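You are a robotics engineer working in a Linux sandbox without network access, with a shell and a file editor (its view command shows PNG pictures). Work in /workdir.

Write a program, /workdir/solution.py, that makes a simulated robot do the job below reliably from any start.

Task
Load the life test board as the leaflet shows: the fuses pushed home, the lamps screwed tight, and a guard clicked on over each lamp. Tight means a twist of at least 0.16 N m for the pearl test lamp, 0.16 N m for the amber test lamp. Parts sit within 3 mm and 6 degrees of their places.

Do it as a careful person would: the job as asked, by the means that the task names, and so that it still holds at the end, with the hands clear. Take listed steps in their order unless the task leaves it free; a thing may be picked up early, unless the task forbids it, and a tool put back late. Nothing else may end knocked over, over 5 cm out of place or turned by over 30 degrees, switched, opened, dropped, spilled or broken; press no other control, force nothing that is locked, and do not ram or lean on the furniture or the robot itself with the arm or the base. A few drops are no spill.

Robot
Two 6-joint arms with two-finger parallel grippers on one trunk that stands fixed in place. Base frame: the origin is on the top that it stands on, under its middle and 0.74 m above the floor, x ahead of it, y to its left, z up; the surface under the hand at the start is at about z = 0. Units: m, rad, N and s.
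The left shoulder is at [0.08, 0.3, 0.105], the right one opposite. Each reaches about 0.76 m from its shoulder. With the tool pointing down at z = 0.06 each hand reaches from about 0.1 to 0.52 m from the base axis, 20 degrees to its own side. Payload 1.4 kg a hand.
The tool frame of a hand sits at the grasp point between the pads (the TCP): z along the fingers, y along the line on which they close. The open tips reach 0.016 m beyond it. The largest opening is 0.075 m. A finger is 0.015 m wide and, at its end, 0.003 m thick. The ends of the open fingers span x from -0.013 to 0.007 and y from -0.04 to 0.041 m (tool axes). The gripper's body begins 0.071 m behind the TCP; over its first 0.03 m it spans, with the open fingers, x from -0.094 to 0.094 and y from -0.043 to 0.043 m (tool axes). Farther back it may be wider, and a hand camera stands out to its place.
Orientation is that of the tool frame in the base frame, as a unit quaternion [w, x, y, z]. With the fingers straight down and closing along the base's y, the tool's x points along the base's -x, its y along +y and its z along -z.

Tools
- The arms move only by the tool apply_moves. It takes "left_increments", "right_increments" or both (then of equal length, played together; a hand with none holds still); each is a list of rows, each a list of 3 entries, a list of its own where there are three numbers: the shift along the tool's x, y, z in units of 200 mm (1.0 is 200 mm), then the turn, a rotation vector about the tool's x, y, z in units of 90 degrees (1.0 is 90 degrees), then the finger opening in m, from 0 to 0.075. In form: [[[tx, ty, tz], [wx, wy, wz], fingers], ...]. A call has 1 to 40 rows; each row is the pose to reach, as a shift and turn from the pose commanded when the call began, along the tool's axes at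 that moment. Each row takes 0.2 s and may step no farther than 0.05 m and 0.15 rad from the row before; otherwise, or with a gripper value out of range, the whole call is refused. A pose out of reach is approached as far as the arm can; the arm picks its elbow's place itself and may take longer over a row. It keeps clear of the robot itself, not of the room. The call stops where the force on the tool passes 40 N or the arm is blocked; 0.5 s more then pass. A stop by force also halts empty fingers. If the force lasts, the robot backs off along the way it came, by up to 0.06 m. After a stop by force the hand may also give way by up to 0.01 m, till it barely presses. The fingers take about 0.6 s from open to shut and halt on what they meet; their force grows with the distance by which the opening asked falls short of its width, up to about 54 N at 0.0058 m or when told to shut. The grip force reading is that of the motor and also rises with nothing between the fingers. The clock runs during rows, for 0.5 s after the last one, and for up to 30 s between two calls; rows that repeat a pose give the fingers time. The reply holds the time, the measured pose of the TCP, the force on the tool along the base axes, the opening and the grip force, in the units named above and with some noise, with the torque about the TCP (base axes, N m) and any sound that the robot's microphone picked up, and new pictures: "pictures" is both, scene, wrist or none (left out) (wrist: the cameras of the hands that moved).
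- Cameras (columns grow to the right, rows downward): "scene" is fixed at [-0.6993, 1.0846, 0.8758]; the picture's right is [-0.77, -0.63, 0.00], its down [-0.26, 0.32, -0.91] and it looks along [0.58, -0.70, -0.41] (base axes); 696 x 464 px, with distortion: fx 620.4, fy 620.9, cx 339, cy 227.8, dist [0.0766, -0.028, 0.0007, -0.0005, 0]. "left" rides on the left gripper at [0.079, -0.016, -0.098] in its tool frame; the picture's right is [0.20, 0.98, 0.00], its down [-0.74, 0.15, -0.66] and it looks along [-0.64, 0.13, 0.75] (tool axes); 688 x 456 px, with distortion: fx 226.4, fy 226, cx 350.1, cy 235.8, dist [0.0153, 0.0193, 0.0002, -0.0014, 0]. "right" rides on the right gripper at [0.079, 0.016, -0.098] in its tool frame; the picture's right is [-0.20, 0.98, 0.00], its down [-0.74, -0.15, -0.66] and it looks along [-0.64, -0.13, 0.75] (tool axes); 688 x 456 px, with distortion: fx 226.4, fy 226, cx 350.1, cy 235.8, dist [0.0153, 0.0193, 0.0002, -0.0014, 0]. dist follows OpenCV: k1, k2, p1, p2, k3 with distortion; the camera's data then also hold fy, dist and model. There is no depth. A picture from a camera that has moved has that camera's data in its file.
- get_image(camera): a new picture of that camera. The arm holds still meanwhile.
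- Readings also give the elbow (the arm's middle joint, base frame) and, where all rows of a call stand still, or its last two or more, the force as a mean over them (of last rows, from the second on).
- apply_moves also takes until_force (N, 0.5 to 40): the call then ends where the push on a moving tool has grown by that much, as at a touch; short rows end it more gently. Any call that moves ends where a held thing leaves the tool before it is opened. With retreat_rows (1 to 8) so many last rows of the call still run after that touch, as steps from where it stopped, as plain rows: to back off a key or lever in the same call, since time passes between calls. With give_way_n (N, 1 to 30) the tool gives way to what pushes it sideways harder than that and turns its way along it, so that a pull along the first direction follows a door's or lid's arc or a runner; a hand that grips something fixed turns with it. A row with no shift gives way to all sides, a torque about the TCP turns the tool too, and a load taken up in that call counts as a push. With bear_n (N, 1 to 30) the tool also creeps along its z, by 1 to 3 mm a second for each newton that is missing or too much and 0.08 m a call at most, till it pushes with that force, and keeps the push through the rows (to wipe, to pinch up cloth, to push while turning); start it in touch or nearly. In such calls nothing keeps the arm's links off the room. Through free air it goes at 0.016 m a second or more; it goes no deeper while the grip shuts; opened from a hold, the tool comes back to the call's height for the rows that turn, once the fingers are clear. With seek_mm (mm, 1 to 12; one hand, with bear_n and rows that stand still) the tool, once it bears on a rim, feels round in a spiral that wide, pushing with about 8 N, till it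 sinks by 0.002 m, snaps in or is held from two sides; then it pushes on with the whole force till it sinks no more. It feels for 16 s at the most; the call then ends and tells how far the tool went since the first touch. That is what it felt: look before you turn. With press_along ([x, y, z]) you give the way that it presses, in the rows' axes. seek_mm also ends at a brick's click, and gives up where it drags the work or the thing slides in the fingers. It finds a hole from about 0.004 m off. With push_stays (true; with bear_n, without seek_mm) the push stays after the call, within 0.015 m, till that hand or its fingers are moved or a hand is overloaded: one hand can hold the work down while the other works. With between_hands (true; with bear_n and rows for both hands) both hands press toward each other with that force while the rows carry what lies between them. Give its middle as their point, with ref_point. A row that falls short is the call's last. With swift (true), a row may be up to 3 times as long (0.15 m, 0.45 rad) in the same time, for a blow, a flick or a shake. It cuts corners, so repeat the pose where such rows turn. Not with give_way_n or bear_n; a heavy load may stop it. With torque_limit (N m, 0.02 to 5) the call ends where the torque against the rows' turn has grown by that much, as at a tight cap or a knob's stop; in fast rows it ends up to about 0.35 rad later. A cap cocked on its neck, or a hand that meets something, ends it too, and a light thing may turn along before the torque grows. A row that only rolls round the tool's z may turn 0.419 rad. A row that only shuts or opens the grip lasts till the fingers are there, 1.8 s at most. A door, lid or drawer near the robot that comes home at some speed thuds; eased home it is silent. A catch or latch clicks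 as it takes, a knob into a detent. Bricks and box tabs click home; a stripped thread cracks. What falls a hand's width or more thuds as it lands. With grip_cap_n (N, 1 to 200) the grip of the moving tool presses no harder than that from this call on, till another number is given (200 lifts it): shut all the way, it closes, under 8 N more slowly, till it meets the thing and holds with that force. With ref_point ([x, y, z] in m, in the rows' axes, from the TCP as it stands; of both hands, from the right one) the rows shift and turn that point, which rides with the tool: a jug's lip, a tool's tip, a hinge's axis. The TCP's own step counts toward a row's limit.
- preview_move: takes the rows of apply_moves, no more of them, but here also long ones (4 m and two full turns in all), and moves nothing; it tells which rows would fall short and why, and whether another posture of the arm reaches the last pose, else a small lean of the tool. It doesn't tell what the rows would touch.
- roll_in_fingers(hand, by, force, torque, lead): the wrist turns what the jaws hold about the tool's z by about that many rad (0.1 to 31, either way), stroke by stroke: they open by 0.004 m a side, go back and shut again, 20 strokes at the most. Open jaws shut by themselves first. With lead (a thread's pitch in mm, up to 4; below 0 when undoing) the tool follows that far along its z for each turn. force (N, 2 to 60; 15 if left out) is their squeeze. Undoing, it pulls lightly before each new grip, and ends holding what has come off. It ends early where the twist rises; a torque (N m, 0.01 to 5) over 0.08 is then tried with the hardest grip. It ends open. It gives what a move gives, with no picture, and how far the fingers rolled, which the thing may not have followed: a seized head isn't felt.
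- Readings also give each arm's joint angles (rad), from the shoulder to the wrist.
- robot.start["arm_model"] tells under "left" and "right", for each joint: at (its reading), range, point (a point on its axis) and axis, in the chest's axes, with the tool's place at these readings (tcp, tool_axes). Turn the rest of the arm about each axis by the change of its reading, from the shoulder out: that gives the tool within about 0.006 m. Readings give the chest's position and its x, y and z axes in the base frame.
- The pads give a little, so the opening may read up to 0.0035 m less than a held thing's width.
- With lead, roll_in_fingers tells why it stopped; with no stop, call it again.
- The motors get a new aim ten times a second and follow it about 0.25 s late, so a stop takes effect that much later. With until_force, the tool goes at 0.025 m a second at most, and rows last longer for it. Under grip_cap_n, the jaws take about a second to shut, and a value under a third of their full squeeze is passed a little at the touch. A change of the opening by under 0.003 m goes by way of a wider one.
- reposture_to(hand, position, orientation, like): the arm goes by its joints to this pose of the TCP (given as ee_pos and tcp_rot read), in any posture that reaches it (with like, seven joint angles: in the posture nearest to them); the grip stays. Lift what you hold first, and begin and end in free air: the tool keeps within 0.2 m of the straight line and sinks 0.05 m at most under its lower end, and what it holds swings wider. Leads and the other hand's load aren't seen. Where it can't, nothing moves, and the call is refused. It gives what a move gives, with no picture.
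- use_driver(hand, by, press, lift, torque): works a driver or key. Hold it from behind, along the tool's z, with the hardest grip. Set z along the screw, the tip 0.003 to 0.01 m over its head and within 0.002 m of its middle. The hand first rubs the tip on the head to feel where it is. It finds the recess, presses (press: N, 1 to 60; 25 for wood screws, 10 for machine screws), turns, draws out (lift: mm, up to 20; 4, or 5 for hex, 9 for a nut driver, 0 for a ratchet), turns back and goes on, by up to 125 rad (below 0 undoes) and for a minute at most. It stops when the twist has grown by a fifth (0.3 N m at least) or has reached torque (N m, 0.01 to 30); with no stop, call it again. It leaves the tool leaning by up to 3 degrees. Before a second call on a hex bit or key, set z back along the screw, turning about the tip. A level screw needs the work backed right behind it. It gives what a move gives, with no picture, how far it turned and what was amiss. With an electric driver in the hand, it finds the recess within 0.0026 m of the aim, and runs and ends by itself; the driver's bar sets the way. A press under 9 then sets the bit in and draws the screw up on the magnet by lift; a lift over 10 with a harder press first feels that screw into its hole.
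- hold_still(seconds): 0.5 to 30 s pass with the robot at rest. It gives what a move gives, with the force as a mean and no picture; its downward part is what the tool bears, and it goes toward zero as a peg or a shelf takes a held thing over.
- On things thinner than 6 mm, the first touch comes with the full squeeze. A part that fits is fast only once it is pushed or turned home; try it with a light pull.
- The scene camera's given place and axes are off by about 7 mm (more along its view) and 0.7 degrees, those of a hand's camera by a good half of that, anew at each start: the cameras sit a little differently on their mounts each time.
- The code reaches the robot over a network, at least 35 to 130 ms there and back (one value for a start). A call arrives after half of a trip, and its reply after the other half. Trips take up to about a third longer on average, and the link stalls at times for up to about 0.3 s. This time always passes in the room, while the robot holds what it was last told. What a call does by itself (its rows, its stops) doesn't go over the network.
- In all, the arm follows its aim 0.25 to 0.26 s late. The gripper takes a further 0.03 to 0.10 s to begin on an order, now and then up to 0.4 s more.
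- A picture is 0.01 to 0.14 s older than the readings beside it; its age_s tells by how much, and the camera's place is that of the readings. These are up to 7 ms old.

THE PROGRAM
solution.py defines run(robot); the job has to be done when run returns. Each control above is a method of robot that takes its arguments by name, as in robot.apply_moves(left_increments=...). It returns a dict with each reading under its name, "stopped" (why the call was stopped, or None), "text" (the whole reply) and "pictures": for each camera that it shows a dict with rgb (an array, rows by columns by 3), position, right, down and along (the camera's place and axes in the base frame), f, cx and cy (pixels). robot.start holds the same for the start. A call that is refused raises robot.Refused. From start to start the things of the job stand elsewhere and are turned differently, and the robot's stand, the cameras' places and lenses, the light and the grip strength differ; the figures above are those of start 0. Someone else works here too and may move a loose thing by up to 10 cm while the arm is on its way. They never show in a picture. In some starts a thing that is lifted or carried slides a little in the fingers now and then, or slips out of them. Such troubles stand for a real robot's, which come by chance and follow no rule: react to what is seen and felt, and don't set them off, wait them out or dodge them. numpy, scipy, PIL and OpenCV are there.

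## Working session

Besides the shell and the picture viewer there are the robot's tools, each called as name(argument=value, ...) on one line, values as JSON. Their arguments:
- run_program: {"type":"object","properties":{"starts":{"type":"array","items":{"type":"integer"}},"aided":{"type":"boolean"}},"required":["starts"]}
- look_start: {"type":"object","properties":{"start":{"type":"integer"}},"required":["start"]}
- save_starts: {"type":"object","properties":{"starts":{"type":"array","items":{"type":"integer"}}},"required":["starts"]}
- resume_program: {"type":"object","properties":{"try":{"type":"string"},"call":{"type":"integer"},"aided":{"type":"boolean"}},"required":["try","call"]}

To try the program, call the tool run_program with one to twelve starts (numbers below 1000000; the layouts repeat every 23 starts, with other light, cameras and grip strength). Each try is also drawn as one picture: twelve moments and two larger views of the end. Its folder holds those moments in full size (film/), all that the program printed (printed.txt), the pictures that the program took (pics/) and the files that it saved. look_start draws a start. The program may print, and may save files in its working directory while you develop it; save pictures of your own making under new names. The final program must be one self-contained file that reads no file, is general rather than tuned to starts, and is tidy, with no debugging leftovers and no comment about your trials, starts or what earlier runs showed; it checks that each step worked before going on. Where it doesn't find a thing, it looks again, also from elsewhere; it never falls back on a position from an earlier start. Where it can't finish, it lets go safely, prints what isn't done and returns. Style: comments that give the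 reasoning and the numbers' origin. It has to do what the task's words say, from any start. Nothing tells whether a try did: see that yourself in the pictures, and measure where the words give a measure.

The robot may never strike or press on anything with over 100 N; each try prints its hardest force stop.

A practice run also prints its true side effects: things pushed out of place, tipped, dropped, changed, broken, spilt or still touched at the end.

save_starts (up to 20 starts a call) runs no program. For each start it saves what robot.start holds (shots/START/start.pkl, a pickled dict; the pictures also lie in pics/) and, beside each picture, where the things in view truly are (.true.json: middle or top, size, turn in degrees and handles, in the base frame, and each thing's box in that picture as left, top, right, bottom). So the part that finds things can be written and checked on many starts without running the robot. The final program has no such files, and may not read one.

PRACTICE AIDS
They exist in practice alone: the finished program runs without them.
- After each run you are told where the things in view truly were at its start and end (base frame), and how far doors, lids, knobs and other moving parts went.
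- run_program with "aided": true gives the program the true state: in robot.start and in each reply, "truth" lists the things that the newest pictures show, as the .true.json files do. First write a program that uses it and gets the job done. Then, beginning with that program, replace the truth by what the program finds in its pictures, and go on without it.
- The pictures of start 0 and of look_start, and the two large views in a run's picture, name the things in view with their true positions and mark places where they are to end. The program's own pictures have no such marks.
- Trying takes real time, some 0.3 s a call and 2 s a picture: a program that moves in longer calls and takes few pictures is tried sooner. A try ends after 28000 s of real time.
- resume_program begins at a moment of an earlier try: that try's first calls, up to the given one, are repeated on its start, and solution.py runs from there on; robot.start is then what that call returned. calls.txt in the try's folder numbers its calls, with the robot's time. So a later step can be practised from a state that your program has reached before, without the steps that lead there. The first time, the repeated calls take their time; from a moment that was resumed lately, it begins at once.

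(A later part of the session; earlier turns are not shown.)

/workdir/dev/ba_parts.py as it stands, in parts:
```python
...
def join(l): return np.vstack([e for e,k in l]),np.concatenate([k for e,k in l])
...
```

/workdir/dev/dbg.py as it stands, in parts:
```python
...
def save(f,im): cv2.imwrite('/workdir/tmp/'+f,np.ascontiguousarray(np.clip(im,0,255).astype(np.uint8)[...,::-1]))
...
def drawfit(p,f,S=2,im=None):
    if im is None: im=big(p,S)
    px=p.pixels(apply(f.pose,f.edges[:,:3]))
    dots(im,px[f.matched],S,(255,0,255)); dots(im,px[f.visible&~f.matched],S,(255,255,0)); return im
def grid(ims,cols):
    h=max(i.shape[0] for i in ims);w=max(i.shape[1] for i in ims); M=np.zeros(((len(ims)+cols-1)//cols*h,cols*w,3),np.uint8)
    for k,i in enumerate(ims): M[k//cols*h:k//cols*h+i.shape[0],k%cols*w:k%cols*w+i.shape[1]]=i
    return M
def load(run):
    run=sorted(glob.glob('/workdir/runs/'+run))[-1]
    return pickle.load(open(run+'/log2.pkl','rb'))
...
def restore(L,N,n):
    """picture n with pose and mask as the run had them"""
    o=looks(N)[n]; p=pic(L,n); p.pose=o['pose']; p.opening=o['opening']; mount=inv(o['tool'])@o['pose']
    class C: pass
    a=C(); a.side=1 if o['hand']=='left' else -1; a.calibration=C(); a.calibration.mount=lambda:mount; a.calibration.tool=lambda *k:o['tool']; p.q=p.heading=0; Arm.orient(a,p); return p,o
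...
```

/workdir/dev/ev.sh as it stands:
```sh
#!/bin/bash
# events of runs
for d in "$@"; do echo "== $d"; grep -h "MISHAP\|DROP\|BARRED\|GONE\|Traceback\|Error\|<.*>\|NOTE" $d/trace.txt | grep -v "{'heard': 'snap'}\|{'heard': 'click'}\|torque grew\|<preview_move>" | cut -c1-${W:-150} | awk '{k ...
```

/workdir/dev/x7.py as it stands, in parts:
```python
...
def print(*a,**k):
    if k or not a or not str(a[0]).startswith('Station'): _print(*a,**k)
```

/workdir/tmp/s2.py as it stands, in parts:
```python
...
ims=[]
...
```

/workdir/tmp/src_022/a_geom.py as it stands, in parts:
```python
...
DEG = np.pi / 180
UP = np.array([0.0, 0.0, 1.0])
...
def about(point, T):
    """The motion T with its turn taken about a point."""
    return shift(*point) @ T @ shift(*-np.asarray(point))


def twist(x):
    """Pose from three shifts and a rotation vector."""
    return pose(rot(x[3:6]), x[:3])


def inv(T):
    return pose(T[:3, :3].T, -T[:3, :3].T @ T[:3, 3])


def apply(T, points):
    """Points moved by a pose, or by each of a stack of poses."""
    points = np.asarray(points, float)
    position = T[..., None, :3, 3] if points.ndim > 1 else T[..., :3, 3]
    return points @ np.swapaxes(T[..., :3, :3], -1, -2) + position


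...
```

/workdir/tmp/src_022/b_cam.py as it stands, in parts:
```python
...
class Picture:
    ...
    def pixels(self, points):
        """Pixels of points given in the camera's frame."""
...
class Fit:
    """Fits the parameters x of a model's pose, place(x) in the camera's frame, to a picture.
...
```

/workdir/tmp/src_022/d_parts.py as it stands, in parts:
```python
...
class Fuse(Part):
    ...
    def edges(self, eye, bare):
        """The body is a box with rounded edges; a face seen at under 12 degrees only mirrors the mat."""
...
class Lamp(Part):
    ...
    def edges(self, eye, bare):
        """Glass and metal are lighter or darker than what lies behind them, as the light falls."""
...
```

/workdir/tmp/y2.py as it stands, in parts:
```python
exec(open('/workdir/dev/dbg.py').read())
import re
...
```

run_program(starts=[47,51,54,55,58,60,40,41,42,43,44,45], aided=true)

```text
start 47: the program ran to its end; ended at 1245 s after 697 calls; force stops 0; side effects: none; picture: runs/022_start47/film.png
truly, at the start (base frame, m): red fuse middle [0.139, -0.059, 0.023], turned -82.0 degrees; blue fuse middle [0.153, -0.154, 0.023], turned -82.0 degrees; red fuse middle [0.146, -0.106, 0.023], turned -82.0 degrees; red fuse middle [0.159, -0.201, 0.023], turned -82.0 degrees; blue fuse middle [0.132, -0.011, 0.023], turned -82.0 degrees; pearl test lamp middle [0.345, -0.453, 0.049], turned -72.0 degrees; amber test lamp middle [0.251, -0.403, 0.049], turned -72.0 degrees; pearl test lamp middle [0.405, -0.394, 0.049], turned -72.0 degrees; pearl test lamp middle [0.273, -0.476, 0.049], turned -72.0 degrees; amber test lamp middle [0.322, -0.381, 0.049], turned -72.0 degrees; wire guard middle [0.159, 0.269, 0.057], turned -108.0 degrees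; wire guard middle [0.106, 0.109, 0.057], turned -64.0 degrees; wire guard middle [0.369, 0.305, 0.057], turned -70.0 degrees; wire guard middle [0.26, 0.269, 0.057], turned -97.0 degrees; lamp holding block middle [0.333, -0.417, 0.012], turned -72.0 degrees; small parts crate middle [0.62, 0.38, 0.045], turned -91.0 degrees
truly, at the end (base frame, m): red fuse middle [0.264, 0.06, 0.042], turned -90.0 degrees; blue fuse middle [0.264, -0.26, 0.042], turned -90.0 degrees; red fuse middle [0.264, -0.18, 0.042], turned -90.0 degrees; red fuse middle [0.264, -0.1, 0.042], turned -90.0 degrees; blue fuse middle [0.264, -0.02, 0.042], turned -90.0 degrees; pearl test lamp middle [0.324, -0.1, 0.067], turned 168.0 degrees; amber test lamp middle [0.324, -0.02, 0.067], turned -178.0 degrees; pearl test lamp middle [0.324, -0.18, 0.067], turned 153.0 degrees; pearl test lamp middle [0.324, 0.06, 0.067], turned -161.0 degrees; amber test lamp middle [0.324, -0.26, 0.067], turned 139.0 degrees; wire guard middle [0.324, -0.1, 0.079], turned 178.0 degrees; wire guard middle [0.324, -0.26, 0.079], turned -139.0 degrees; wire guard middle [0.324, 0.06, 0.079], turned -116.0 degrees; wire guard middle [0.324, -0.18, 0.079], turned -167.0 degrees; wire guard middle [0.324, -0.02, 0.079], turned -142.0 degrees; lamp holding block middle [0.333, -0.417, 0.012], turned -72.0 degrees
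The board is loaded.

start 51: the program ran to its end; ended at 1433 s after 822 calls; force stops 0; side effects: none; picture: runs/022_start51/film.png
truly, at the start (base frame, m): red fuse middle [0.193, 0.015, 0.023], turned -89.0 degrees; blue fuse middle [0.195, -0.081, 0.023], turned -89.0 degrees; red fuse middle [0.194, -0.033, 0.023], turned -89.0 degrees; red fuse middle [0.196, -0.129, 0.023], turned -89.0 degrees; blue fuse middle [0.192, 0.063, 0.023], turned -89.0 degrees; pearl test lamp middle [0.356, -0.386, 0.049], turned -96.0 degrees; amber test lamp middle [0.289, -0.303, 0.049], turned -96.0 degrees; pearl test lamp middle [0.435, -0.355, 0.049], turned -96.0 degrees; pearl test lamp middle [0.282, -0.378, 0.049], turned -96.0 degrees; amber test lamp middle [0.364, -0.31, 0.049], turned -96.0 degrees; wire guard middle [0.148, 0.389, 0.057], turned -110.0 degrees; wire guard middle [0.135, 0.14, 0.057], turned -109.0 degrees; wire guard middle [0.39, 0.405, 0.057], turned -91.0 degrees; wire guard middle [0.202, 0.241, 0.057], turned -66.0 degrees; wire guard middle [0.372, 0.295, 0.057], turned -83.0 degrees; lamp holding block middle [0.36, -0.348, 0.012], turned -96.0 degrees
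truly, at the end (base frame, m): red fuse middle [0.264, 0.16, 0.042], turned -90.0 degrees; blue fuse middle [0.264, -0.16, 0.042], turned -90.0 degrees; red fuse middle [0.264, 0.0, 0.042], turned -90.0 degrees; red fuse middle [0.264, -0.08, 0.042], turned -90.0 degrees; blue fuse middle [0.264, 0.08, 0.042], turned -90.0 degrees; pearl test lamp middle [0.324, 0.0, 0.067], turned 158.0 degrees; amber test lamp middle [0.324, 0.08, 0.067], turned 143.0 degrees; pearl test lamp middle [0.324, -0.08, 0.067], turned 129.0 degrees; pearl test lamp middle [0.324, 0.16, 0.067], turned 157.0 degrees; amber test lamp middle [0.324, -0.16, 0.067], turned 113.0 degrees; wire guard middle [0.324, 0.16, 0.079], turned -170.0 degrees; wire guard middle [0.324, -0.16, 0.079], turned -156.0 degrees; wire guard middle [0.324, 0.0, 0.079], turned -153.0 degrees; wire guard middle [0.324, 0.08, 0.079], turned -127.0 degrees; wire guard middle [0.324, -0.08, 0.079], turned -144.0 degrees; lamp holding block middle [0.36, -0.348, 0.012], turned -96.0 degrees
Station 3: the pearl lamp does not get tight.
Station 1: the guard is not where it was.
The board is loaded.

start 54: the program ran to its end; ended at 1240 s after 699 calls; force stops 0; side effects: none; picture: runs/022_start54/film.png
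truly, at the start (base frame, m): red fuse middle [0.18, -0.064, 0.023], turned -91.0 degrees; blue fuse middle [0.178, -0.16, 0.023], turned -91.0 degrees; red fuse middle [0.179, -0.112, 0.023], turned -91.0 degrees; red fuse middle [0.177, -0.208, 0.023], turned -91.0 degrees; blue fuse middle [0.181, -0.016, 0.023], turned -91.0 degrees; pearl test lamp middle [0.319, -0.555, 0.049], turned -90.0 degrees; amber test lamp middle [0.243, -0.479, 0.049], turned -90.0 degrees; pearl test lamp middle [0.394, -0.516, 0.049], turned -90.0 degrees; pearl test lamp middle [0.244, -0.555, 0.049], turned -90.0 degrees; amber test lamp middle [0.318, -0.479, 0.049], turned -90.0 degrees; wire guard middle [0.106, 0.158, 0.057], turned -74.0 degrees; wire guard middle [0.14, 0.069, 0.057], turned -83.0 degrees; wire guard middle [0.271, 0.161, 0.057], turned -54.0 degrees; wire guard middle [0.309, 0.064, 0.057], turned -92.0 degrees; wire guard middle [0.444, 0.134, 0.057], turned -122.0 degrees; lamp holding block middle [0.319, -0.517, 0.012], turned -90.0 degrees
truly, at the end (base frame, m): red fuse middle [0.264, -0.04, 0.042], turned -90.0 degrees; blue fuse middle [0.264, -0.12, 0.042], turned -90.0 degrees; red fuse middle [0.264, -0.2, 0.042], turned -90.0 degrees; red fuse middle [0.264, -0.28, 0.042], turned -90.0 degrees; blue fuse middle [0.264, -0.36, 0.042], turned -90.0 degrees; pearl test lamp middle [0.324, -0.2, 0.067], turned 150.0 degrees; amber test lamp middle [0.324, -0.12, 0.067], turned 166.0 degrees; pearl test lamp middle [0.324, -0.28, 0.067], turned 118.0 degrees; pearl test lamp middle [0.324, -0.04, 0.067], turned -179.0 degrees; amber test lamp middle [0.324, -0.36, 0.067], turned 107.0 degrees; wire guard middle [0.324, -0.2, 0.079], turned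 -150.0 degrees; wire guard middle [0.324, -0.36, 0.079], turned -174.0 degrees; wire guard middle [0.324, -0.12, 0.079], turned -85.0 degrees; wire guard middle [0.324, -0.28, 0.079], turned -137.0 degrees; wire guard middle [0.324, -0.04, 0.079], turned -154.0 degrees; lamp holding block middle [0.319, -0.517, 0.012], turned -90.0 degrees
The board is loaded.

start 55: the program ran to its end; ended at 1226 s after 702 calls; force stops 0; side effects: none; picture: runs/022_start55/film.png
truly, at the start (base frame, m): red fuse middle [0.16, -0.089, 0.023], turned -93.0 degrees; blue fuse middle [0.156, -0.185, 0.023], turned -93.0 degrees; red fuse middle [0.158, -0.137, 0.023], turned -93.0 degrees; red fuse middle [0.153, -0.233, 0.023], turned -93.0 degrees; blue fuse middle [0.163, -0.041, 0.023], turned -93.0 degrees; pearl test lamp middle [0.198, -0.559, 0.049], turned -114.0 degrees; amber test lamp middle [0.161, -0.459, 0.049], turned -114.0 degrees; pearl test lamp middle [0.282, -0.555, 0.049], turned -114.0 degrees; pearl test lamp middle [0.13, -0.528, 0.049], turned -114.0 degrees; amber test lamp middle [0.23, -0.489, 0.049], turned -114.0 degrees; wire guard middle [0.117, 0.13, 0.057], turned -55.0 degrees; wire guard middle [0.161, 0.036, 0.057], turned -93.0 degrees; wire guard middle [0.252, 0.208, 0.057], turned -84.0 degrees; wire guard middle [0.245, 0.093, 0.057], turned -78.0 degrees; wire guard middle [0.463, 0.139, 0.057], turned -83.0 degrees; leaflet middle [0.523, -0.15, 0.133], turned -87.0 degrees
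truly, at the end (base frame, m): red fuse middle [0.264, -0.04, 0.042], turned -90.0 degrees; blue fuse middle [0.264, -0.12, 0.042], turned -90.0 degrees; red fuse middle [0.264, -0.28, 0.042], turned -90.0 degrees; red fuse middle [0.264, -0.2, 0.042], turned -90.0 degrees; blue fuse middle [0.264, -0.36, 0.042], turned -90.0 degrees; pearl test lamp middle [0.324, -0.2, 0.067], turned 157.0 degrees; amber test lamp middle [0.324, -0.12, 0.067], turned 158.0 degrees; pearl test lamp middle [0.324, -0.28, 0.067], turned 127.0 degrees; pearl test lamp middle [0.324, -0.04, 0.067], turned 172.0 degrees; amber test lamp middle [0.324, -0.36, 0.067], turned 97.0 degrees; wire guard middle [0.324, -0.28, 0.079], turned -144.0 degrees; wire guard middle [0.324, -0.36, 0.079], turned 178.0 degrees; wire guard middle [0.324, -0.04, 0.079], turned -98.0 degrees; wire guard middle [0.324, -0.2, 0.079], turned -122.0 degrees; wire guard middle [0.324, -0.12, 0.079], turned -126.0 degrees; lamp holding block middle [0.214, -0.524, 0.012], turned -114.0 degrees
The board is loaded.

start 58: the program ran to its end; ended at 1231 s after 694 calls; force stops 0; side effects: none; picture: runs/022_start58/film.png
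truly, at the start (base frame, m): blue fuse middle [0.187, -0.153, 0.023], turned -80.0 degrees; red fuse middle [0.179, -0.106, 0.023], turned -80.0 degrees; red fuse middle [0.196, -0.2, 0.023], turned -80.0 degrees; pearl test lamp middle [0.248, -0.559, 0.049], turned -114.0 degrees; amber test lamp middle [0.211, -0.459, 0.049], turned -114.0 degrees; pearl test lamp middle [0.332, -0.555, 0.049], turned -114.0 degrees; pearl test lamp middle [0.18, -0.529, 0.049], turned -114.0 degrees; amber test lamp middle [0.279, -0.49, 0.049], turned -114.0 degrees; wire guard middle [0.133, 0.086, 0.057], turned -85.0 degrees; wire guard middle [0.22, 0.1, 0.057], turned -87.0 degrees; wire guard middle [0.293, 0.191, 0.057], turned -99.0 degrees; wire guard middle [0.3, 0.089, 0.057], turned -87.0 degrees; wire guard middle [0.381, 0.095, 0.057], turned -81.0 degrees; small parts crate middle [0.62, 0.28, 0.045], turned -91.0 degrees; leaflet middle [0.555, -0.075, 0.133], turned -89.0 degrees; lamp holding block middle [0.264, -0.525, 0.012], turned -114.0 degrees
truly, at the end (base frame, m): red fuse middle [0.264, -0.04, 0.042], turned -90.0 degrees; blue fuse middle [0.264, -0.12, 0.042], turned -90.0 degrees; red fuse middle [0.264, -0.2, 0.042], turned -90.0 degrees; red fuse middle [0.264, -0.28, 0.042], turned -90.0 degrees; blue fuse middle [0.264, -0.36, 0.042], turned -90.0 degrees; pearl test lamp middle [0.324, -0.2, 0.067], turned 126.0 degrees; amber test lamp middle [0.324, -0.12, 0.067], turned 141.0 degrees; pearl test lamp middle [0.324, -0.28, 0.067], turned 113.0 degrees; pearl test lamp middle [0.324, -0.04, 0.067], turned 173.0 degrees; amber test lamp middle [0.324, -0.36, 0.067], turned 82.0 degrees; wire guard middle [0.324, -0.36, 0.079],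 turned -175.0 degrees; wire guard middle [0.324, -0.28, 0.079], turned -161.0 degrees; wire guard middle [0.324, -0.04, 0.079], turned -129.0 degrees; wire guard middle [0.324, -0.2, 0.079], turned -117.0 degrees; wire guard middle [0.324, -0.12, 0.079], turned -96.0 degrees; lamp holding block middle [0.264, -0.525, 0.012], turned -114.0 degrees
The board is loaded.

start 60: the program ran to its end; ended at 1355 s after 713 calls; force stops 0; side effects: none; picture: runs/022_start60/film.png
truly, at the start (base frame, m): red fuse middle [0.169, 0.072, 0.023], turned -82.0 degrees; blue fuse middle [0.182, -0.024, 0.023], turned -82.0 degrees; red fuse middle [0.175, 0.024, 0.023], turned -82.0 degrees; red fuse middle [0.188, -0.071, 0.023], turned -82.0 degrees; blue fuse middle [0.163, 0.119, 0.023], turned -82.0 degrees; pearl test lamp middle [0.292, -0.262, 0.049], turned -77.0 degrees; pearl test lamp middle [0.356, -0.208, 0.049], turned -77.0 degrees; pearl test lamp middle [0.219, -0.279, 0.049], turned -77.0 degrees; amber test lamp middle [0.275, -0.188, 0.049], turned -77.0 degrees; wire guard middle [0.196, 0.394, 0.057], turned -53.0 degrees; wire guard middle [0.325, 0.504, 0.057], turned -110.0 degrees; wire guard middle [0.304, 0.374, 0.057], turned -84.0 degrees; wire guard middle [0.387, 0.416, 0.057], turned -96.0 degrees; leaflet middle [0.54, 0.212, 0.133], turned -88.0 degrees; lamp holding block middle [0.283, -0.225, 0.012], turned -77.0 degrees; fuse holding strip middle [0.175, 0.024, 0.009], turned -82.0 degrees
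truly, at the end (base frame, m): red fuse middle [0.264, 0.26, 0.042], turned -90.0 degrees; blue fuse middle [0.264, -0.06, 0.042], turned -90.0 degrees; red fuse middle [0.264, 0.1, 0.042], turned -90.0 degrees; red fuse middle [0.264, 0.02, 0.042], turned -90.0 degrees; blue fuse middle [0.264, 0.18, 0.042], turned -90.0 degrees; pearl test lamp middle [0.324, 0.1, 0.067], turned 154.0 degrees; amber test lamp middle [0.324, 0.18, 0.067], turned 154.0 degrees; pearl test lamp middle [0.324, 0.26, 0.067], turned 155.0 degrees; pearl test lamp middle [0.324, 0.02, 0.067], turned 64.0 degrees; amber test lamp middle [0.324, -0.06, 0.067], turned 108.0 degrees; wire guard middle [0.324, -0.06, 0.079], turned 179.0 degrees; wire guard middle [0.324, 0.02, 0.079], turned -109.0 degrees; wire guard middle [0.324, 0.18, 0.079], turned -178.0 degrees; wire guard middle [0.324, 0.1, 0.079], turned -138.0 degrees; wire guard middle [0.324, 0.26, 0.079], turned -121.0 degrees; lamp holding block middle [0.283, -0.225, 0.012], turned -77.0 degrees
The board is loaded.

start 40: the program ran to its end; ended at 1273 s after 712 calls; force stops 0; side effects: none; picture: runs/022_start40/film.png
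truly, at the start (base frame, m): red fuse middle [0.184, -0.01, 0.023], turned -85.0 degrees; red fuse middle [0.188, -0.058, 0.023], turned -85.0 degrees; blue fuse middle [0.18, 0.038, 0.023], turned -85.0 degrees; pearl test lamp middle [0.387, -0.349, 0.049], turned -75.0 degrees; amber test lamp middle [0.295, -0.295, 0.049], turned -75.0 degrees; pearl test lamp middle [0.45, -0.293, 0.049], turned -75.0 degrees; pearl test lamp middle [0.315, -0.368, 0.049], turned -75.0 degrees; amber test lamp middle [0.368, -0.275, 0.049], turned -75.0 degrees; wire guard middle [0.147, 0.389, 0.057], turned -111.0 degrees; wire guard middle [0.129, 0.154, 0.057], turned -84.0 degrees; wire guard middle [0.251, 0.398, 0.057], turned -115.0 degrees; wire guard middle [0.216, 0.257, 0.057], turned -120.0 degrees; wire guard middle [0.355, 0.33, 0.057], turned -91.0 degrees; lamp holding block middle [0.378, -0.312, 0.012], turned -75.0 degrees; leaflet middle [0.557, 0.104, 0.133], turned -92.0 degrees; small parts crate middle [0.62, 0.48, 0.045], turned -91.0 degrees
truly, at the end (base frame, m): red fuse middle [0.264, 0.16, 0.042], turned -90.0 degrees; blue fuse middle [0.264, -0.16, 0.042], turned -90.0 degrees; red fuse middle [0.264, -0.08, 0.042], turned -90.0 degrees; red fuse middle [0.264, 0.0, 0.042], turned -90.0 degrees; blue fuse middle [0.264, 0.08, 0.042], turned -90.0 degrees; pearl test lamp middle [0.324, 0.0, 0.067], turned 167.0 degrees; amber test lamp middle [0.324, 0.08, 0.067], turned 152.0 degrees; pearl test lamp middle [0.324, -0.08, 0.067], turned 137.0 degrees; pearl test lamp middle [0.324, 0.16, 0.067], turned -164.0 degrees; amber test lamp middle [0.324, -0.16, 0.067], turned 137.0 degrees; wire guard middle [0.324, 0.16, 0.079], turned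 -123.0 degrees; wire guard middle [0.324, -0.16, 0.079], turned -127.0 degrees; wire guard middle [0.324, -0.08, 0.079], turned 165.0 degrees; wire guard middle [0.324, 0.08, 0.079], turned -178.0 degrees; wire guard middle [0.324, 0.0, 0.079], turned -134.0 degrees; lamp holding block middle [0.378, -0.312, 0.012], turned -75.0 degrees
The board is loaded.

start 41: the program ran to its end; ended at 1241 s after 726 calls; force stops 0; side effects: none; picture: runs/022_start41/film.png
truly, at the start (base frame, m): red fuse middle [0.15, -0.07, 0.023], turned -95.0 degrees; blue fuse middle [0.142, -0.166, 0.023], turned -95.0 degrees; red fuse middle [0.146, -0.118, 0.023], turned -95.0 degrees; red fuse middle [0.138, -0.214, 0.023], turned -95.0 degrees; blue fuse middle [0.155, -0.022, 0.023], turned -95.0 degrees; pearl test lamp middle [0.387, -0.494, 0.049], turned -52.0 degrees; amber test lamp middle [0.282, -0.48, 0.049], turned -52.0 degrees; pearl test lamp middle [0.424, -0.419, 0.049], turned -52.0 degrees; pearl test lamp middle [0.328, -0.54, 0.049], turned -52.0 degrees; amber test lamp middle [0.341, -0.434, 0.049], turned -52.0 degrees; wire guard middle [0.09, 0.141, 0.057], turned -103.0 degrees; wire guard middle [0.173, 0.109, 0.057], turned -94.0 degrees; wire guard middle [0.263, 0.283, 0.057], turned -84.0 degrees; wire guard middle [0.254, 0.192, 0.057], turned -90.0 degrees; wire guard middle [0.362, 0.203, 0.057], turned -91.0 degrees; lamp holding block middle [0.364, -0.464, 0.012], turned -52.0 degrees
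truly, at the end (base frame, m): red fuse middle [0.264, -0.18, 0.042], turned -90.0 degrees; blue fuse middle [0.264, -0.26, 0.042], turned -90.0 degrees; red fuse middle [0.264, 0.06, 0.042], turned -90.0 degrees; red fuse middle [0.264, -0.1, 0.042], turned -90.0 degrees; blue fuse middle [0.264, -0.02, 0.042], turned -90.0 degrees; pearl test lamp middle [0.324, -0.1, 0.067], turned -159.0 degrees; amber test lamp middle [0.324, -0.02, 0.067], turned -145.0 degrees; pearl test lamp middle [0.324, -0.18, 0.067], turned 171.0 degrees; pearl test lamp middle [0.324, 0.06, 0.067], turned -128.0 degrees; amber test lamp middle [0.324, -0.26, 0.067], turned 171.0 degrees; wire guard middle [0.324, -0.18, 0.079], turned -165.0 degrees; wire guard middle [0.324, -0.26, 0.079], turned -155.0 degrees; wire guard middle [0.324, -0.02, 0.079], turned -130.0 degrees; wire guard middle [0.324, -0.1, 0.079], turned -122.0 degrees; wire guard middle [0.324, 0.06, 0.079], turned -122.0 degrees; lamp holding block middle [0.364, -0.464, 0.012], turned -52.0 degrees
Station 5: the blue fuse does not show between the fingers.
The board is loaded.

start 42: the program ran to its end; ended at 1258 s after 714 calls; force stops 0; side effects: none; picture: runs/022_start42/film.png
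truly, at the start (base frame, m): red fuse middle [0.184, -0.073, 0.023], turned -91.0 degrees; blue fuse middle [0.183, -0.169, 0.023], turned -91.0 degrees; red fuse middle [0.183, -0.121, 0.023], turned -91.0 degrees; red fuse middle [0.182, -0.217, 0.023], turned -91.0 degrees; blue fuse middle [0.185, -0.025, 0.023], turned -91.0 degrees; pearl test lamp middle [0.399, -0.475, 0.049], turned -101.0 degrees; amber test lamp middle [0.34, -0.386, 0.049], turned -101.0 degrees; pearl test lamp middle [0.48, -0.453, 0.049], turned -101.0 degrees; pearl test lamp middle [0.325, -0.46, 0.049], turned -101.0 degrees; amber test lamp middle [0.414, -0.401, 0.049], turned -101.0 degrees; wire guard middle [0.182, 0.27, 0.057], turned -88.0 degrees; wire guard middle [0.083, 0.097, 0.057], turned -61.0 degrees; wire guard middle [0.346, 0.306, 0.057], turned -91.0 degrees; wire guard middle [0.294, 0.193, 0.057], turned -55.0 degrees; lamp holding block middle [0.406, -0.438, 0.012], turned -101.0 degrees; small parts crate middle [0.62, 0.38, 0.045], turned -91.0 degrees
truly, at the end (base frame, m): red fuse middle [0.264, 0.06, 0.042], turned -90.0 degrees; blue fuse middle [0.264, -0.02, 0.042], turned -90.0 degrees; red fuse middle [0.264, -0.18, 0.042], turned -90.0 degrees; red fuse middle [0.264, -0.1, 0.042], turned -90.0 degrees; blue fuse middle [0.264, -0.26, 0.042], turned -90.0 degrees; pearl test lamp middle [0.324, -0.1, 0.067], turned 140.0 degrees; amber test lamp middle [0.324, -0.02, 0.067], turned 140.0 degrees; pearl test lamp middle [0.324, 0.06, 0.067], turned 155.0 degrees; pearl test lamp middle [0.324, -0.18, 0.067], turned 140.0 degrees; amber test lamp middle [0.324, -0.26, 0.067], turned 109.0 degrees; wire guard middle [0.324, 0.06, 0.079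], turned -178.0 degrees; wire guard middle [0.324, -0.26, 0.079], turned -136.0 degrees; wire guard middle [0.324, -0.02, 0.079], turned -135.0 degrees; wire guard middle [0.324, -0.18, 0.079], turned -130.0 degrees; wire guard middle [0.324, -0.1, 0.079], turned -98.0 degrees; lamp holding block middle [0.406, -0.438, 0.012], turned -101.0 degrees
Station 4: the guard is not where it was.
The board is loaded.

start 43: the program ran to its end; ended at 1339 s after 793 calls; force stops 0; side effects: none; picture: runs/022_start43/film.png
truly, at the start (base frame, m): red fuse middle [0.164, 0.221, 0.023], turned -87.0 degrees; blue fuse middle [0.169, 0.125, 0.023], turned -87.0 degrees; red fuse middle [0.167, 0.173, 0.023], turned -87.0 degrees; red fuse middle [0.172, 0.077, 0.023], turned -87.0 degrees; blue fuse middle [0.162, 0.268, 0.023], turned -87.0 degrees; pearl test lamp middle [0.299, -0.268, 0.049], turned -104.0 degrees; amber test lamp middle [0.245, -0.176, 0.049], turned -104.0 degrees; pearl test lamp middle [0.381, -0.25, 0.049], turned -104.0 degrees; pearl test lamp middle [0.226, -0.25, 0.049], turned -104.0 degrees; amber test lamp middle [0.317, -0.195, 0.049], turned -104.0 degrees; wire guard middle [0.187, 0.51, 0.057], turned -120.0 degrees; wire guard middle [0.217, 0.406, 0.057], turned -94.0 degrees; wire guard middle [0.305, 0.481, 0.057], turned -92.0 degrees; wire guard middle [0.42, 0.291, 0.057], turned -86.0 degrees; wire guard middle [0.348, 0.393, 0.057], turned -85.0 degrees; lamp holding block middle [0.308, -0.232, 0.012], turned -104.0 degrees
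truly, at the end (base frame, m): red fuse middle [0.264, 0.26, 0.042], turned -90.0 degrees; blue fuse middle [0.264, -0.06, 0.042], turned -90.0 degrees; red fuse middle [0.264, 0.02, 0.042], turned -90.0 degrees; red fuse middle [0.264, 0.1, 0.042], turned -90.0 degrees; blue fuse middle [0.264, 0.18, 0.042], turned -90.0 degrees; pearl test lamp middle [0.324, 0.1, 0.067], turned 132.0 degrees; amber test lamp middle [0.324, 0.18, 0.067], turned 116.0 degrees; pearl test lamp middle [0.324, 0.02, 0.067], turned 117.0 degrees; pearl test lamp middle [0.324, 0.26, 0.067], turned 132.0 degrees; amber test lamp middle [0.324, -0.06, 0.067], turned 102.0 degrees; wire guard middle [0.324, -0.06, 0.079], turned 147.0 degrees; wire guard middle [0.324, 0.02, 0.079], turned 174.0 degrees; wire guard middle [0.324, 0.1, 0.079], turned -155.0 degrees; wire guard middle [0.324, 0.26, 0.079], turned -104.0 degrees; wire guard middle [0.324, 0.18, 0.079], turned -133.0 degrees; lamp holding block middle [0.308, -0.232, 0.012], turned -104.0 degrees
The board is loaded.

start 44: the program ran to its end; ended at 1251 s after 720 calls; force stops 0; side effects: none; picture: runs/022_start44/film.png
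truly, at the start (base frame, m): red fuse middle [0.189, 0.24, 0.023], turned -100.0 degrees; red fuse middle [0.181, 0.193, 0.023], turned -100.0 degrees; blue fuse middle [0.198, 0.287, 0.023], turned -100.0 degrees; pearl test lamp middle [0.239, -0.216, 0.049], turned -101.0 degrees; amber test lamp middle [0.18, -0.127, 0.049], turned -101.0 degrees; pearl test lamp middle [0.32, -0.193, 0.049], turned -101.0 degrees; pearl test lamp middle [0.166, -0.202, 0.049], turned -101.0 degrees; amber test lamp middle [0.254, -0.141, 0.049], turned -101.0 degrees; wire guard middle [0.099, 0.442, 0.057], turned -63.0 degrees; wire guard middle [0.212, 0.471, 0.057], turned -114.0 degrees; wire guard middle [0.33, 0.56, 0.057], turned -101.0 degrees; wire guard middle [0.302, 0.437, 0.057], turned -82.0 degrees; wire guard middle [0.396, 0.422, 0.057], turned -74.0 degrees; leaflet middle [0.572, 0.206, 0.133], turned -90.0 degrees; lamp holding block middle [0.247, -0.179, 0.012], turned -101.0 degrees; fuse holding strip middle [0.181, 0.193, 0.009], turned -100.0 degrees
truly, at the end (base frame, m): red fuse middle [0.264, 0.15, 0.042], turned -90.0 degrees; blue fuse middle [0.264, -0.01, 0.042], turned -90.0 degrees; red fuse middle [0.264, 0.07, 0.042], turned -90.0 degrees; red fuse middle [0.264, 0.31, 0.042], turned -90.0 degrees; blue fuse middle [0.264, 0.23, 0.042], turned -90.0 degrees; pearl test lamp middle [0.324, 0.07, 0.067], turned 109.0 degrees; amber test lamp middle [0.324, 0.23, 0.067], turned 125.0 degrees; pearl test lamp middle [0.324, 0.15, 0.067], turned 109.0 degrees; pearl test lamp middle [0.324, 0.31, 0.067], turned 153.0 degrees; amber test lamp middle [0.324, -0.01, 0.067], turned 79.0 degrees; wire guard middle [0.324, 0.23, 0.079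], turned -124.0 degrees; wire guard middle [0.324, -0.01, 0.079], turned 154.0 degrees; wire guard middle [0.324, 0.31, 0.079], turned -146.0 degrees; wire guard middle [0.324, 0.07, 0.079], turned -157.0 degrees; wire guard middle [0.324, 0.15, 0.079], turned -119.0 degrees; fuse holding strip middle [0.181, 0.192, 0.009], turned -101.0 degrees
The board is loaded.

start 45: the program ran to its end; ended at 1272 s after 721 calls; force stops 0; side effects: none; picture: runs/022_start45/film.png
truly, at the start (base frame, m): red fuse middle [0.184, 0.028, 0.023], turned -95.0 degrees; blue fuse middle [0.199, 0.219, 0.023], turned -95.0 degrees; pearl test lamp middle [0.274, -0.226, 0.049], turned -72.0 degrees; amber test lamp middle [0.179, -0.178, 0.049], turned -72.0 degrees; pearl test lamp middle [0.333, -0.167, 0.049], turned -72.0 degrees; pearl test lamp middle [0.203, -0.25, 0.049], turned -72.0 degrees; amber test lamp middle [0.25, -0.154, 0.049], turned -72.0 degrees; wire guard middle [0.116, 0.476, 0.057], turned -108.0 degrees; wire guard middle [0.188, 0.352, 0.057], turned -99.0 degrees; wire guard middle [0.277, 0.54, 0.057], turned -53.0 degrees; wire guard middle [0.297, 0.437, 0.057], turned -111.0 degrees; wire guard middle [0.398, 0.491, 0.057], turned -88.0 degrees; leaflet middle [0.57, 0.201, 0.133], turned -81.0 degrees; lamp holding block middle [0.262, -0.19, 0.012], turned -72.0 degrees; fuse holding strip middle [0.192, 0.123, 0.009], turned -95.0 degrees; small parts crate middle [0.62, 0.63, 0.045], turned -91.0 degrees
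truly, at the end (base frame, m): red fuse middle [0.264, 0.31, 0.042], turned -90.0 degrees; blue fuse middle [0.264, -0.01, 0.042], turned -90.0 degrees; red fuse middle [0.264, 0.071, 0.043], turned -90.0 degrees; red fuse middle [0.264, 0.15, 0.042], turned -90.0 degrees; blue fuse middle [0.264, 0.23, 0.042], turned -90.0 degrees; pearl test lamp middle [0.324, 0.15, 0.067], turned 165.0 degrees; amber test lamp middle [0.324, -0.01, 0.067], turned 135.0 degrees; pearl test lamp middle [0.324, 0.31, 0.067], turned 165.0 degrees; pearl test lamp middle [0.324, 0.07, 0.067], turned -136.0 degrees; amber test lamp middle [0.324, 0.23, 0.067], turned 165.0 degrees; wire guard middle [0.324, 0.07, 0.079], turned 113.0 degrees; wire guard middle [0.324, 0.31, 0.079], turned -57.0 degrees; wire guard middle [0.324, 0.15, 0.079], turned -131.0 degrees; wire guard middle [0.324, -0.01, 0.079], turned 171.0 degrees; wire guard middle [0.324, 0.23, 0.079], turned -136.0 degrees; lamp holding block middle [0.262, -0.19, 0.012], turned -72.0 degrees
The board is loaded.
```

```bash
cd /workdir && cat > dev/stat.py <<'E'
import glob,re,sys
for f in sorted(glob.glob('/workdir/runs/%s/trace.txt'%sys.argv[1])):
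    out=[]; turn=0; n=0; tw=None
    for l in open(f):
        w=l.split()
        if 'PLAN' in l:
            if tw: out.append('(%d:%.1f/%s)'%(n,turn,tw)); tw=None; turn=n=0
            out.append(' '+('F' if 'fuse' in l else 'L' if 'lamp' in l else 'G')+w[3]+w[4][0])
        elif 'lowered' in l: out.append('v')
        elif 'pressed' in l: out.append('p' if w[-1]=='0' else '!')
        elif 'pulled' in l: out.append('^')
        elif 'MISHAP' in l: out.append('M')
        elif 'stroke' in l: turn+=float(w[3]); n+=1
        elif ' twist' in l: tw=w[-1]
    print(f.split('/')[-2][9:]+':'+''.join(out).replace('v!',''))
E
python3 dev/stat.py '022*'; W=130 N=6 dev/ev.sh runs/022_* | grep -v ==
```

```text
40: F1l F2l F5r F3r F4r L1rv(5:15.5/0.57) L2rv(5:15.5/0.59) L3rv(5:15.5/0.63) L4rv(6:15.3/0.63) L5rv(5:15.6/0.61) G5r G4l G3l G2l G1l
41: F5rM F5r F1rvvvvv F4r F2r F3r L1rv(5:15.5/0.62) L2rv(5:15.5/0.55) L3rv(5:15.5/0.55) L4rv(5:15.4/0.52) L5rv(5:15.5/0.49) G5r G4r G3l G2l G1l
42: F1l F5r F2r F4r F3r L1rv(5:15.5/0.5) L2rv(6:15.3/0.46) L3rv(5:15.5/0.56) L4rv(5:15.5/0.54) L5rv(5:15.4/0.62) G5r G4rM G4r G3l G2l G1l
43: F5lvvvv F4l F1l F3l F2l F2l F2l L1lv(7:15.3/0.5) L2lv(5:15.5/0.45) L3rv(6:15.2/0.56) L4rv(5:15.4/0.52) L5rv(5:15.4/0.42) G5l G4l G4l G3l G2l G1l
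44: F5l F1l F4l F2l F3l L1lv(5:15.5/0.45) L2lv(5:15.5/0.5) L3rv(5:15.4/0.49) L4rv(5:15.4/0.45) L5rv(6:15.5/0.56) G5l G4l G3l G2l G1l
45: F1l F5l F2l F4lvvv F3l L1lv(5:15.5/0.47) L2lv(5:15.5/0.42) L3rv(5:15.4/0.48) L4rv(5:15.5/0.53) L5rv(5:15.4/0.61) G5l G4l G3l G2l G1l
47: F1l F5r F2r F4r F3r L1rv(5:15.4/0.5) L2rv(5:15.5/0.54) L3rv(5:15.5/0.48) L4rv(5:15.5/0.58) L5rv(5:15.5/0.67) G5r G4r G3r G2l G1l
51: F1l F5r F2l F4r F3r L1rv(5:15.5/0.59) L2rv(5:15.5/0.57) L3rvM(11:15.5/0.45) L4rv(5:15.6/0.69) L5rv(5:15.5/0.46) G5r G4l G3l G2l G1lM G1lv G1l
54: F5r F4r F3rv F1r F2r L1rv(5:15.4/0.42) L2rv(5:15.5/0.53) L3rv(5:15.5/0.64) L4rv(5:15.5/0.64) L5rv(5:15.5/0.49) G5r G4r G3r G2r G1l
55: F5r F4r F1r F3r F3r F3r F2r L1rv(5:15.5/0.62) L2rv(5:15.5/0.65) L3rv(5:15.6/0.52) L4rv(5:15.5/0.5) L5rv(5:15.5/0.61) G5r G4r G3r G2l G1l
58: F5r F4r F3r F1r F2r L1rv(5:15.4/0.57) L2rv(5:15.5/0.51) L3rv(5:15.3/0.47) L4rv(5:15.6/0.64) L5rv(5:15.5/0.51) G5r G4r G3r G2r G1l
60: F1l F2l F5r F3l F4r L1lv(5:15.5/0.53) L2lv(5:15.5/0.44) L3rv(5:15.6/0.57) L4rv(5:15.5/0.52) L5rv(5:15.5/0.51) G5l G4l G3l G2l G1l
[31 66s] MISHAP the blue fuse does not show between the fingers
[606 1092s]    GONE guard [212.4 169.9] 4.01 False
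[606 1092s] MISHAP the guard is not where it was
[149 225s]    BARRED [-0.7 -0.3  2.3  1.4 -0.1  0.8]
[150 225s]    BARRED [-0.6 -0.5  2.3  1.4 -0.   1. ]
[687 1184s]    BARRED [ 0.6 -0.6  2.1  1.2  0.1  0.3]
[420 758s] MISHAP the pearl lamp does not get tight
[744 1301s]    GONE guard [164.2 396.5] 1.6 False
[744 1301s] MISHAP the guard is not where it was
[99 156s]    BARRED [ 0.8 -0.5  2.3  1.4  0.  -0.7]
[100 156s]    BARRED [ 0.9 -0.3  2.2  1.4  0.1 -0.5]
```

```bash
cd /workdir && cat > dev/leg.sh <<'E'
#!/bin/bash
# leg.sh run 'PLAN pattern' : the trace of that leg, last settle only
awk -v p="$2" '/PLAN/{on=($0~p)} on&&!/ board |preview/{ if(/settle/){s=$0; n++} else {if(s){sub(/\] \[[^[]*$/,"]",s); print s, "x" n}; s=""; n=0; print}}' /workdir/runs/$1/trace.txt | sed -E 's/  */ /g; s/([0-9]\.[0-9]{2})[0-9]{3,}/\1/g; s/ [0-9]+s\]/]/' | cut -c1-${W:-160}
E
chmod +x dev/leg.sh; dev/leg.sh 022_start45 'PLAN 4.*fuse'; dev/leg.sh 022_start41 'PLAN 1.*fuse' | tail -22;  dev/leg.sh 022_start43 'PLAN 5.*fuse' | tail -19
```

```text
[95] PLAN 4 left red fuse [191.8 126.9] yaw -90 tilt 0 to 3 [259.9 57.8] cost 8.5
[98] locate red fuse 34 1.0 [-0. 0.1 0.1] [-0. -0. -0.2] TRUE [0.192, 0.123, 0.023] err [-0.4 0.3 0.4] tilt 0/0.0 yaw -5/-4.0
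[100] locate red fuse 29 0.85 [0.1 0. 0.1] [-0. -0.1 -0.4] TRUE [0.192, 0.123, 0.023] err [-0.3 0.3 0.5] tilt 0/0.1 yaw -5/-4.4
[101] settle [-0.3 0.7 0.4] [ 0.3 0. -0.1] x2
[104] gripped 0.0135 [0.1 1.1 0.9] [-2. -4. -2.]
[105] lifted -0.88 0.37 0.0135 [-0.1 -0.3 -0.4]
[108] hold red fuse 20 0.91 [ 0.4 -0.7 1.1] [-0.1 -0. 0. ] TRUE [0.262, 0.069, 0.065] err [-0.8 1.8 2.6] tilt 3/0.2 yaw 0/-0.4
[110] hold red fuse 20 0.91 [ 0.5 -0.7 1.1] [-0. -0.1 0. ] TRUE [0.264, 0.069, 0.055] err [-1. 1.1 2.8] tilt 3/0.1 yaw 0/-0.2
[112] settle [-0.4 0.5 0.7] [-0. -0.1 -0.4] x3
[113] lowered [-0.3 -0.5 13.7] [-0.5 -0.4 0.2] [ 0.6 -2.1 14.5]
[116] hold red fuse 20 0.91 [ 0.5 -0.7 1.1] [-0. -0.1 0. ] TRUE [0.264, 0.068, 0.055] err [-0.1 1.9 2.2] tilt 4/0.5 yaw 0/-0.0
[116] settle [-0.1 -0.2 0.2] [-0.4 -0.1 -0. ] x1
[117] lowered [ 0. -0.7 14.1] [-0.3 -0.3 0.3] [ 0. -1.5 13.3]
[120] hold red fuse 20 0.91 [ 0.5 -0.7 1.2] [-0.1 -0. 0. ] TRUE [0.265, 0.068, 0.055] err [-0.5 1.5 2.2] tilt 3/0.4 yaw 0/-0.0
[121] settle [ 0.1 -0.2 0.9] [-0. 0.4 -0.6] x2
[122] lowered [ 0.7 0.2 14.3] [ 0. -0.2 0.4] [-0.8 -1.4 13.8]
[125] hold red fuse 20 0.91 [ 0.5 -0.7 1.1] [-0. -0.1 0. ] TRUE [0.265, 0.066, 0.054] err [-0.5 2. 3.3] tilt 3/0.5 yaw -1/-0.4
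[129] settle [ 0.3 0.6 -0.9] [ 0. -0.8 0.5] x5
[130] lowered [-0.1 0.2 6.9] [-0.3 -0.5 -0. ] [-0.2 -0.8 8.7]
[131] <apply_moves> {'heard': 'snap'}
[131] pressed 2.88 [-0.3 -1.4 7.3] 1
[135] locate red fuse 34 1.0 [-0.2 0.6 0.3] [-0.1 -0. 0.5] TRUE [0.264, 0.071, 0.043] err [-0.2 -0.4 -0.7] tilt 3/0.1 yaw 0/0.5
[69] hold red fuse 22 1.0 [-0.5 0.4 0.2] [-0. -0.4 0.1] TRUE [0.264, 0.059, 0.064] err [ 0.1 0. -0.5] tilt 1/0.4 yaw -1/0.1
[71] hold red fuse 22 1.0 [-0.5 0.4 0.1] [-0. -0.4 0. ] TRUE [0.264, 0.059, 0.053] err [ 0.1 -0.1 0.8] tilt 1/0.5 yaw -1/-0.0
[73] settle [ 0.2 -0.4 -0.8] [0. 0.2 0.5] x3
[74] lowered [0.1 0.2 8.3] [ 0.6 -0.3 0.3] [1.4 3.3 3.8]
[77] hold red fuse 22 1.0 [-0.5 0.3 0.2] [-0. -0.4 0. ] TRUE [0.264, 0.061, 0.06] err [ 0.2 -0.3 0. ] tilt 0/0.4 yaw -1/-0.1
[78] settle [-0.2 -0.2 -0.9] [-0.3 0.1 -0.2] x2
[79] lowered [-0.1 0.2 8.4] [ 0.4 -0.1 0.1] [1.4 3.6 3.8]
[82] hold red fuse 22 1.0 [-0.5 0.3 0.1] [-0. -0.3 0. ] TRUE [0.265, 0.063, 0.06] err [-0.2 -0.5 -0. ] tilt 0/0.3 yaw -1/-0.1
[85] settle [ 0.1 -0.1 -1.7] [-0.3 0.1 -0.4] x4
[86] lowered [-0.5 -1.4 8.3] [ 0.6 -0.3 0.4] [2. 3.2 4.2]
[89] hold red fuse 22 1.0 [-0.4 0.3 0.1] [-0. -0.4 0. ] TRUE [0.263, 0.058, 0.055] err [-0.3 -0.4 0. ] tilt 1/0.1 yaw 0/-0.0
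[90] settle [ 0.5 -0.1 -0. ] [ 0.1 -0. 1.2] x2
[91] lowered [-0.5 -1. 11.3] [ 0.6 -0.5 0.1] [1.3 1. 5.7]
[94] hold red fuse 22 1.0 [-0.5 0.3 0.1] [-0. -0.4 0. ] TRUE [0.263, 0.059, 0.059] err [ 0.4 0.5 -0.3] tilt 0/0.4 yaw -1/-0.5
[97] settle [-0.1 -0.1 0.5] [ 0.1 0.3 -0.1] x4
[98] lowered [ 0.1 -1.2 11.7] [ 0.7 -0.3 -0. ] [1.2 3.1 6.8]
[101] hold red fuse 22 1.0 [-0.4 0.4 0.1] [-0. -0.3 0. ] TRUE [0.264, 0.062, 0.058] err [-0. 0.5 0. ] tilt 0/0.2 yaw 0/0.5
[105] settle [-0.4 -0.1 0.3] [-0.4 0.3 2.4] x5
[106] lowered [-1.2 0.5 6.5] [ 0.5 -0.2 0.2] [0.4 2.5 3. ]
[107] <apply_moves> {'heard': 'snap'}
[107] pressed 0.26 [-0.6 3. 0.5] 1
[111] locate red fuse 34 1.0 [-0. -0.1 -0.2] [ 0. -0.1 0.1] TRUE [0.264, 0.06, 0.042] err [-0. -0.1 -0.2] tilt 0/0.1 yaw 0/0.1
[39] hold blue fuse 21 1.0 [-0.2 -0.3 0.5] [ 0. -0.5 -0. ] TRUE [0.261, -0.063, 0.067] err [-0.3 0.7 0.3] tilt 1/1.9 yaw 0/-0.3
[41] hold blue fuse 21 1.0 [-0.1 -0.3 0.5] [ 0. -0.5 -0. ] TRUE [0.261, -0.062, 0.057] err [-0.4 0.6 0.6] tilt 1/0.0 yaw -1/-0.5
[45] settle [ 0.7 -0.3 1.1] [ 0.6 -1.2 0.4] x5
[46] lowered [-2. -0.7 8.1] [-0.4 -0.6 -0.5] [ 1.1 -3.5 3.5]
[49] hold blue fuse 21 1.0 [-0.1 -0.3 0.5] [ 0. -0.3 -0. ] TRUE [0.264, -0.06, 0.053] err [-0.1 0.1 0.1] tilt 1/0.5 yaw 0/-0.0
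[53] settle [-0.4 0.2 -1.5] [0.4 0. 0.3] x5
[54] lowered [-0.3 0.3 8.5] [-0.6 -0.2 -0.2] [ 1.6 -3.6 4.9]
[57] hold blue fuse 21 1.0 [-0.1 -0.3 0.4] [ 0. -0.4 -0. ] TRUE [0.265, -0.062, 0.058] err [-0.4 -0.1 0.4] tilt 0/0.6 yaw 0/0.0
[60] settle [ 0.1 -0.5 -0.4] [-0.2 -0. 0.5] x4
[61] lowered [-0. 2.3 8.8] [ 0.1 -0.2 -0.2] [ 0.7 -2.3 3.5]
[64] hold blue fuse 21 1.0 [-0.1 -0.3 0.5] [ 0. -0.4 -0. ] TRUE [0.263, -0.059, 0.055] err [0.3 0.7 0.4] tilt 1/0.3 yaw -1/-0.5
[66] settle [-0.1 0.3 1.2] [ 0.1 -0. -1. ] x3
[67] lowered [-1.1 1.2 11.6] [-0.5 -0.3 0. ] [ 2.6 -2.2 5.2]
[70] hold blue fuse 21 1.0 [-0.1 -0.3 0.4] [ 0. -0.4 -0. ] TRUE [0.265, -0.061, 0.058] err [-0.4 0.4 -0.1] tilt 0/0.2 yaw 0/-0.3
[72] settle [ 0.6 -0.4 0.9] [-0.1 -0.1 -0.2] x3
[73] lowered [-2. 0.2 7.6] [-0.6 0.2 0.2] [ 1.1 -2. 3.4]
[74] <apply_moves> {'heard': 'snap'}
[74] pressed 0.67 [ 0.4 1.8 -1.9] 1
[78] locate blue fuse 34 1.0 [-0.2 0.6 1. ] [-0. -0.1 0.1] TRUE [0.264, -0.06, 0.042] err [-0.3 0.5 1. ] tilt 0/0.1 yaw 0/0.1
```

```bash
cd /workdir && grep -h "locate" runs/018*/trace.txt runs/022*/trace.txt | grep "TRUE \[0.26[3-5], .*0.04[1-4]\]" | sed -E 's/.*tilt ([0-9]+)\/.* yaw (-?[0-9]+).*/\1 \2/' | sort | uniq -c; cd tmp; cat > h1.py <<'E'
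exec(open('/workdir/dev/dbg.py').read())
L,N=load('022_start45'); ims=[]
for n in (100,108,125,135,len(L)-3):
    print(n,[(t['centre'],t['tilt'],t['yaw']) for t in L[n][2].get('truth') or [] if t['name']=='red fuse' and -.0<t['centre'][1]<.13 and t['centre'][0]>.19])
p,o=restore(L,N,110); nm,c,H=o['held']; part=Fuse(c,None); cam=inv(p.pose)@o['tool']; centre=apply(H,part.GRIP_Z*UP)
for sp,r in (([0.001, 0.0005, 0.001, part.WOBBLE, 0.03, part.WOBBLE],(5,3,2)),([0.006, 0.0007, 0.006, 2 * part.WOBBLE, 0.25, 2 * part.WOBBLE],(10,7,4,3,2))):
    f=Fit(p,lambda e:part.edges(e,True),lambda x:cam@about(centre,twist(x))@H,sp,r,None,p.hidden_between); print(f.count,f.share,f.score,f.x[:3]*1e3,f.x[3:]/DEG)
    im=drawfit(p,f,4); u,v=(p.pixels(apply(f.pose,np.array([[0,0,.02]])))[0]*4).astype(int); ims.append(im[v-200:v+200,u-200:u+200])
save('m.png',grid(ims,2))
E
python3 h1.py
```

```text
     85 0 0
     31 1 0
      2 2 0
      1 3 0
100 [([0.192, 0.123, 0.023], 0, -95.0)]
108 [([0.262, 0.069, 0.065], 3, -90.0)]
125 [([0.265, 0.066, 0.054], 3, -91.0)]
135 [([0.264, 0.071, 0.043], 3, -90.0)]
719 [([0.264, 0.071, 0.043], 3, -90.0)]
20 0.9090909090909091 18.072680970725894 [ 0.0117 -0.0928  0.3682] [-0.037  -0.2053  0.0513]
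21 0.9545454545454546 19.79284916172101 [-0.7505  0.2946  2.7393] [ 0.0796 -4.1814  0.0507]
```

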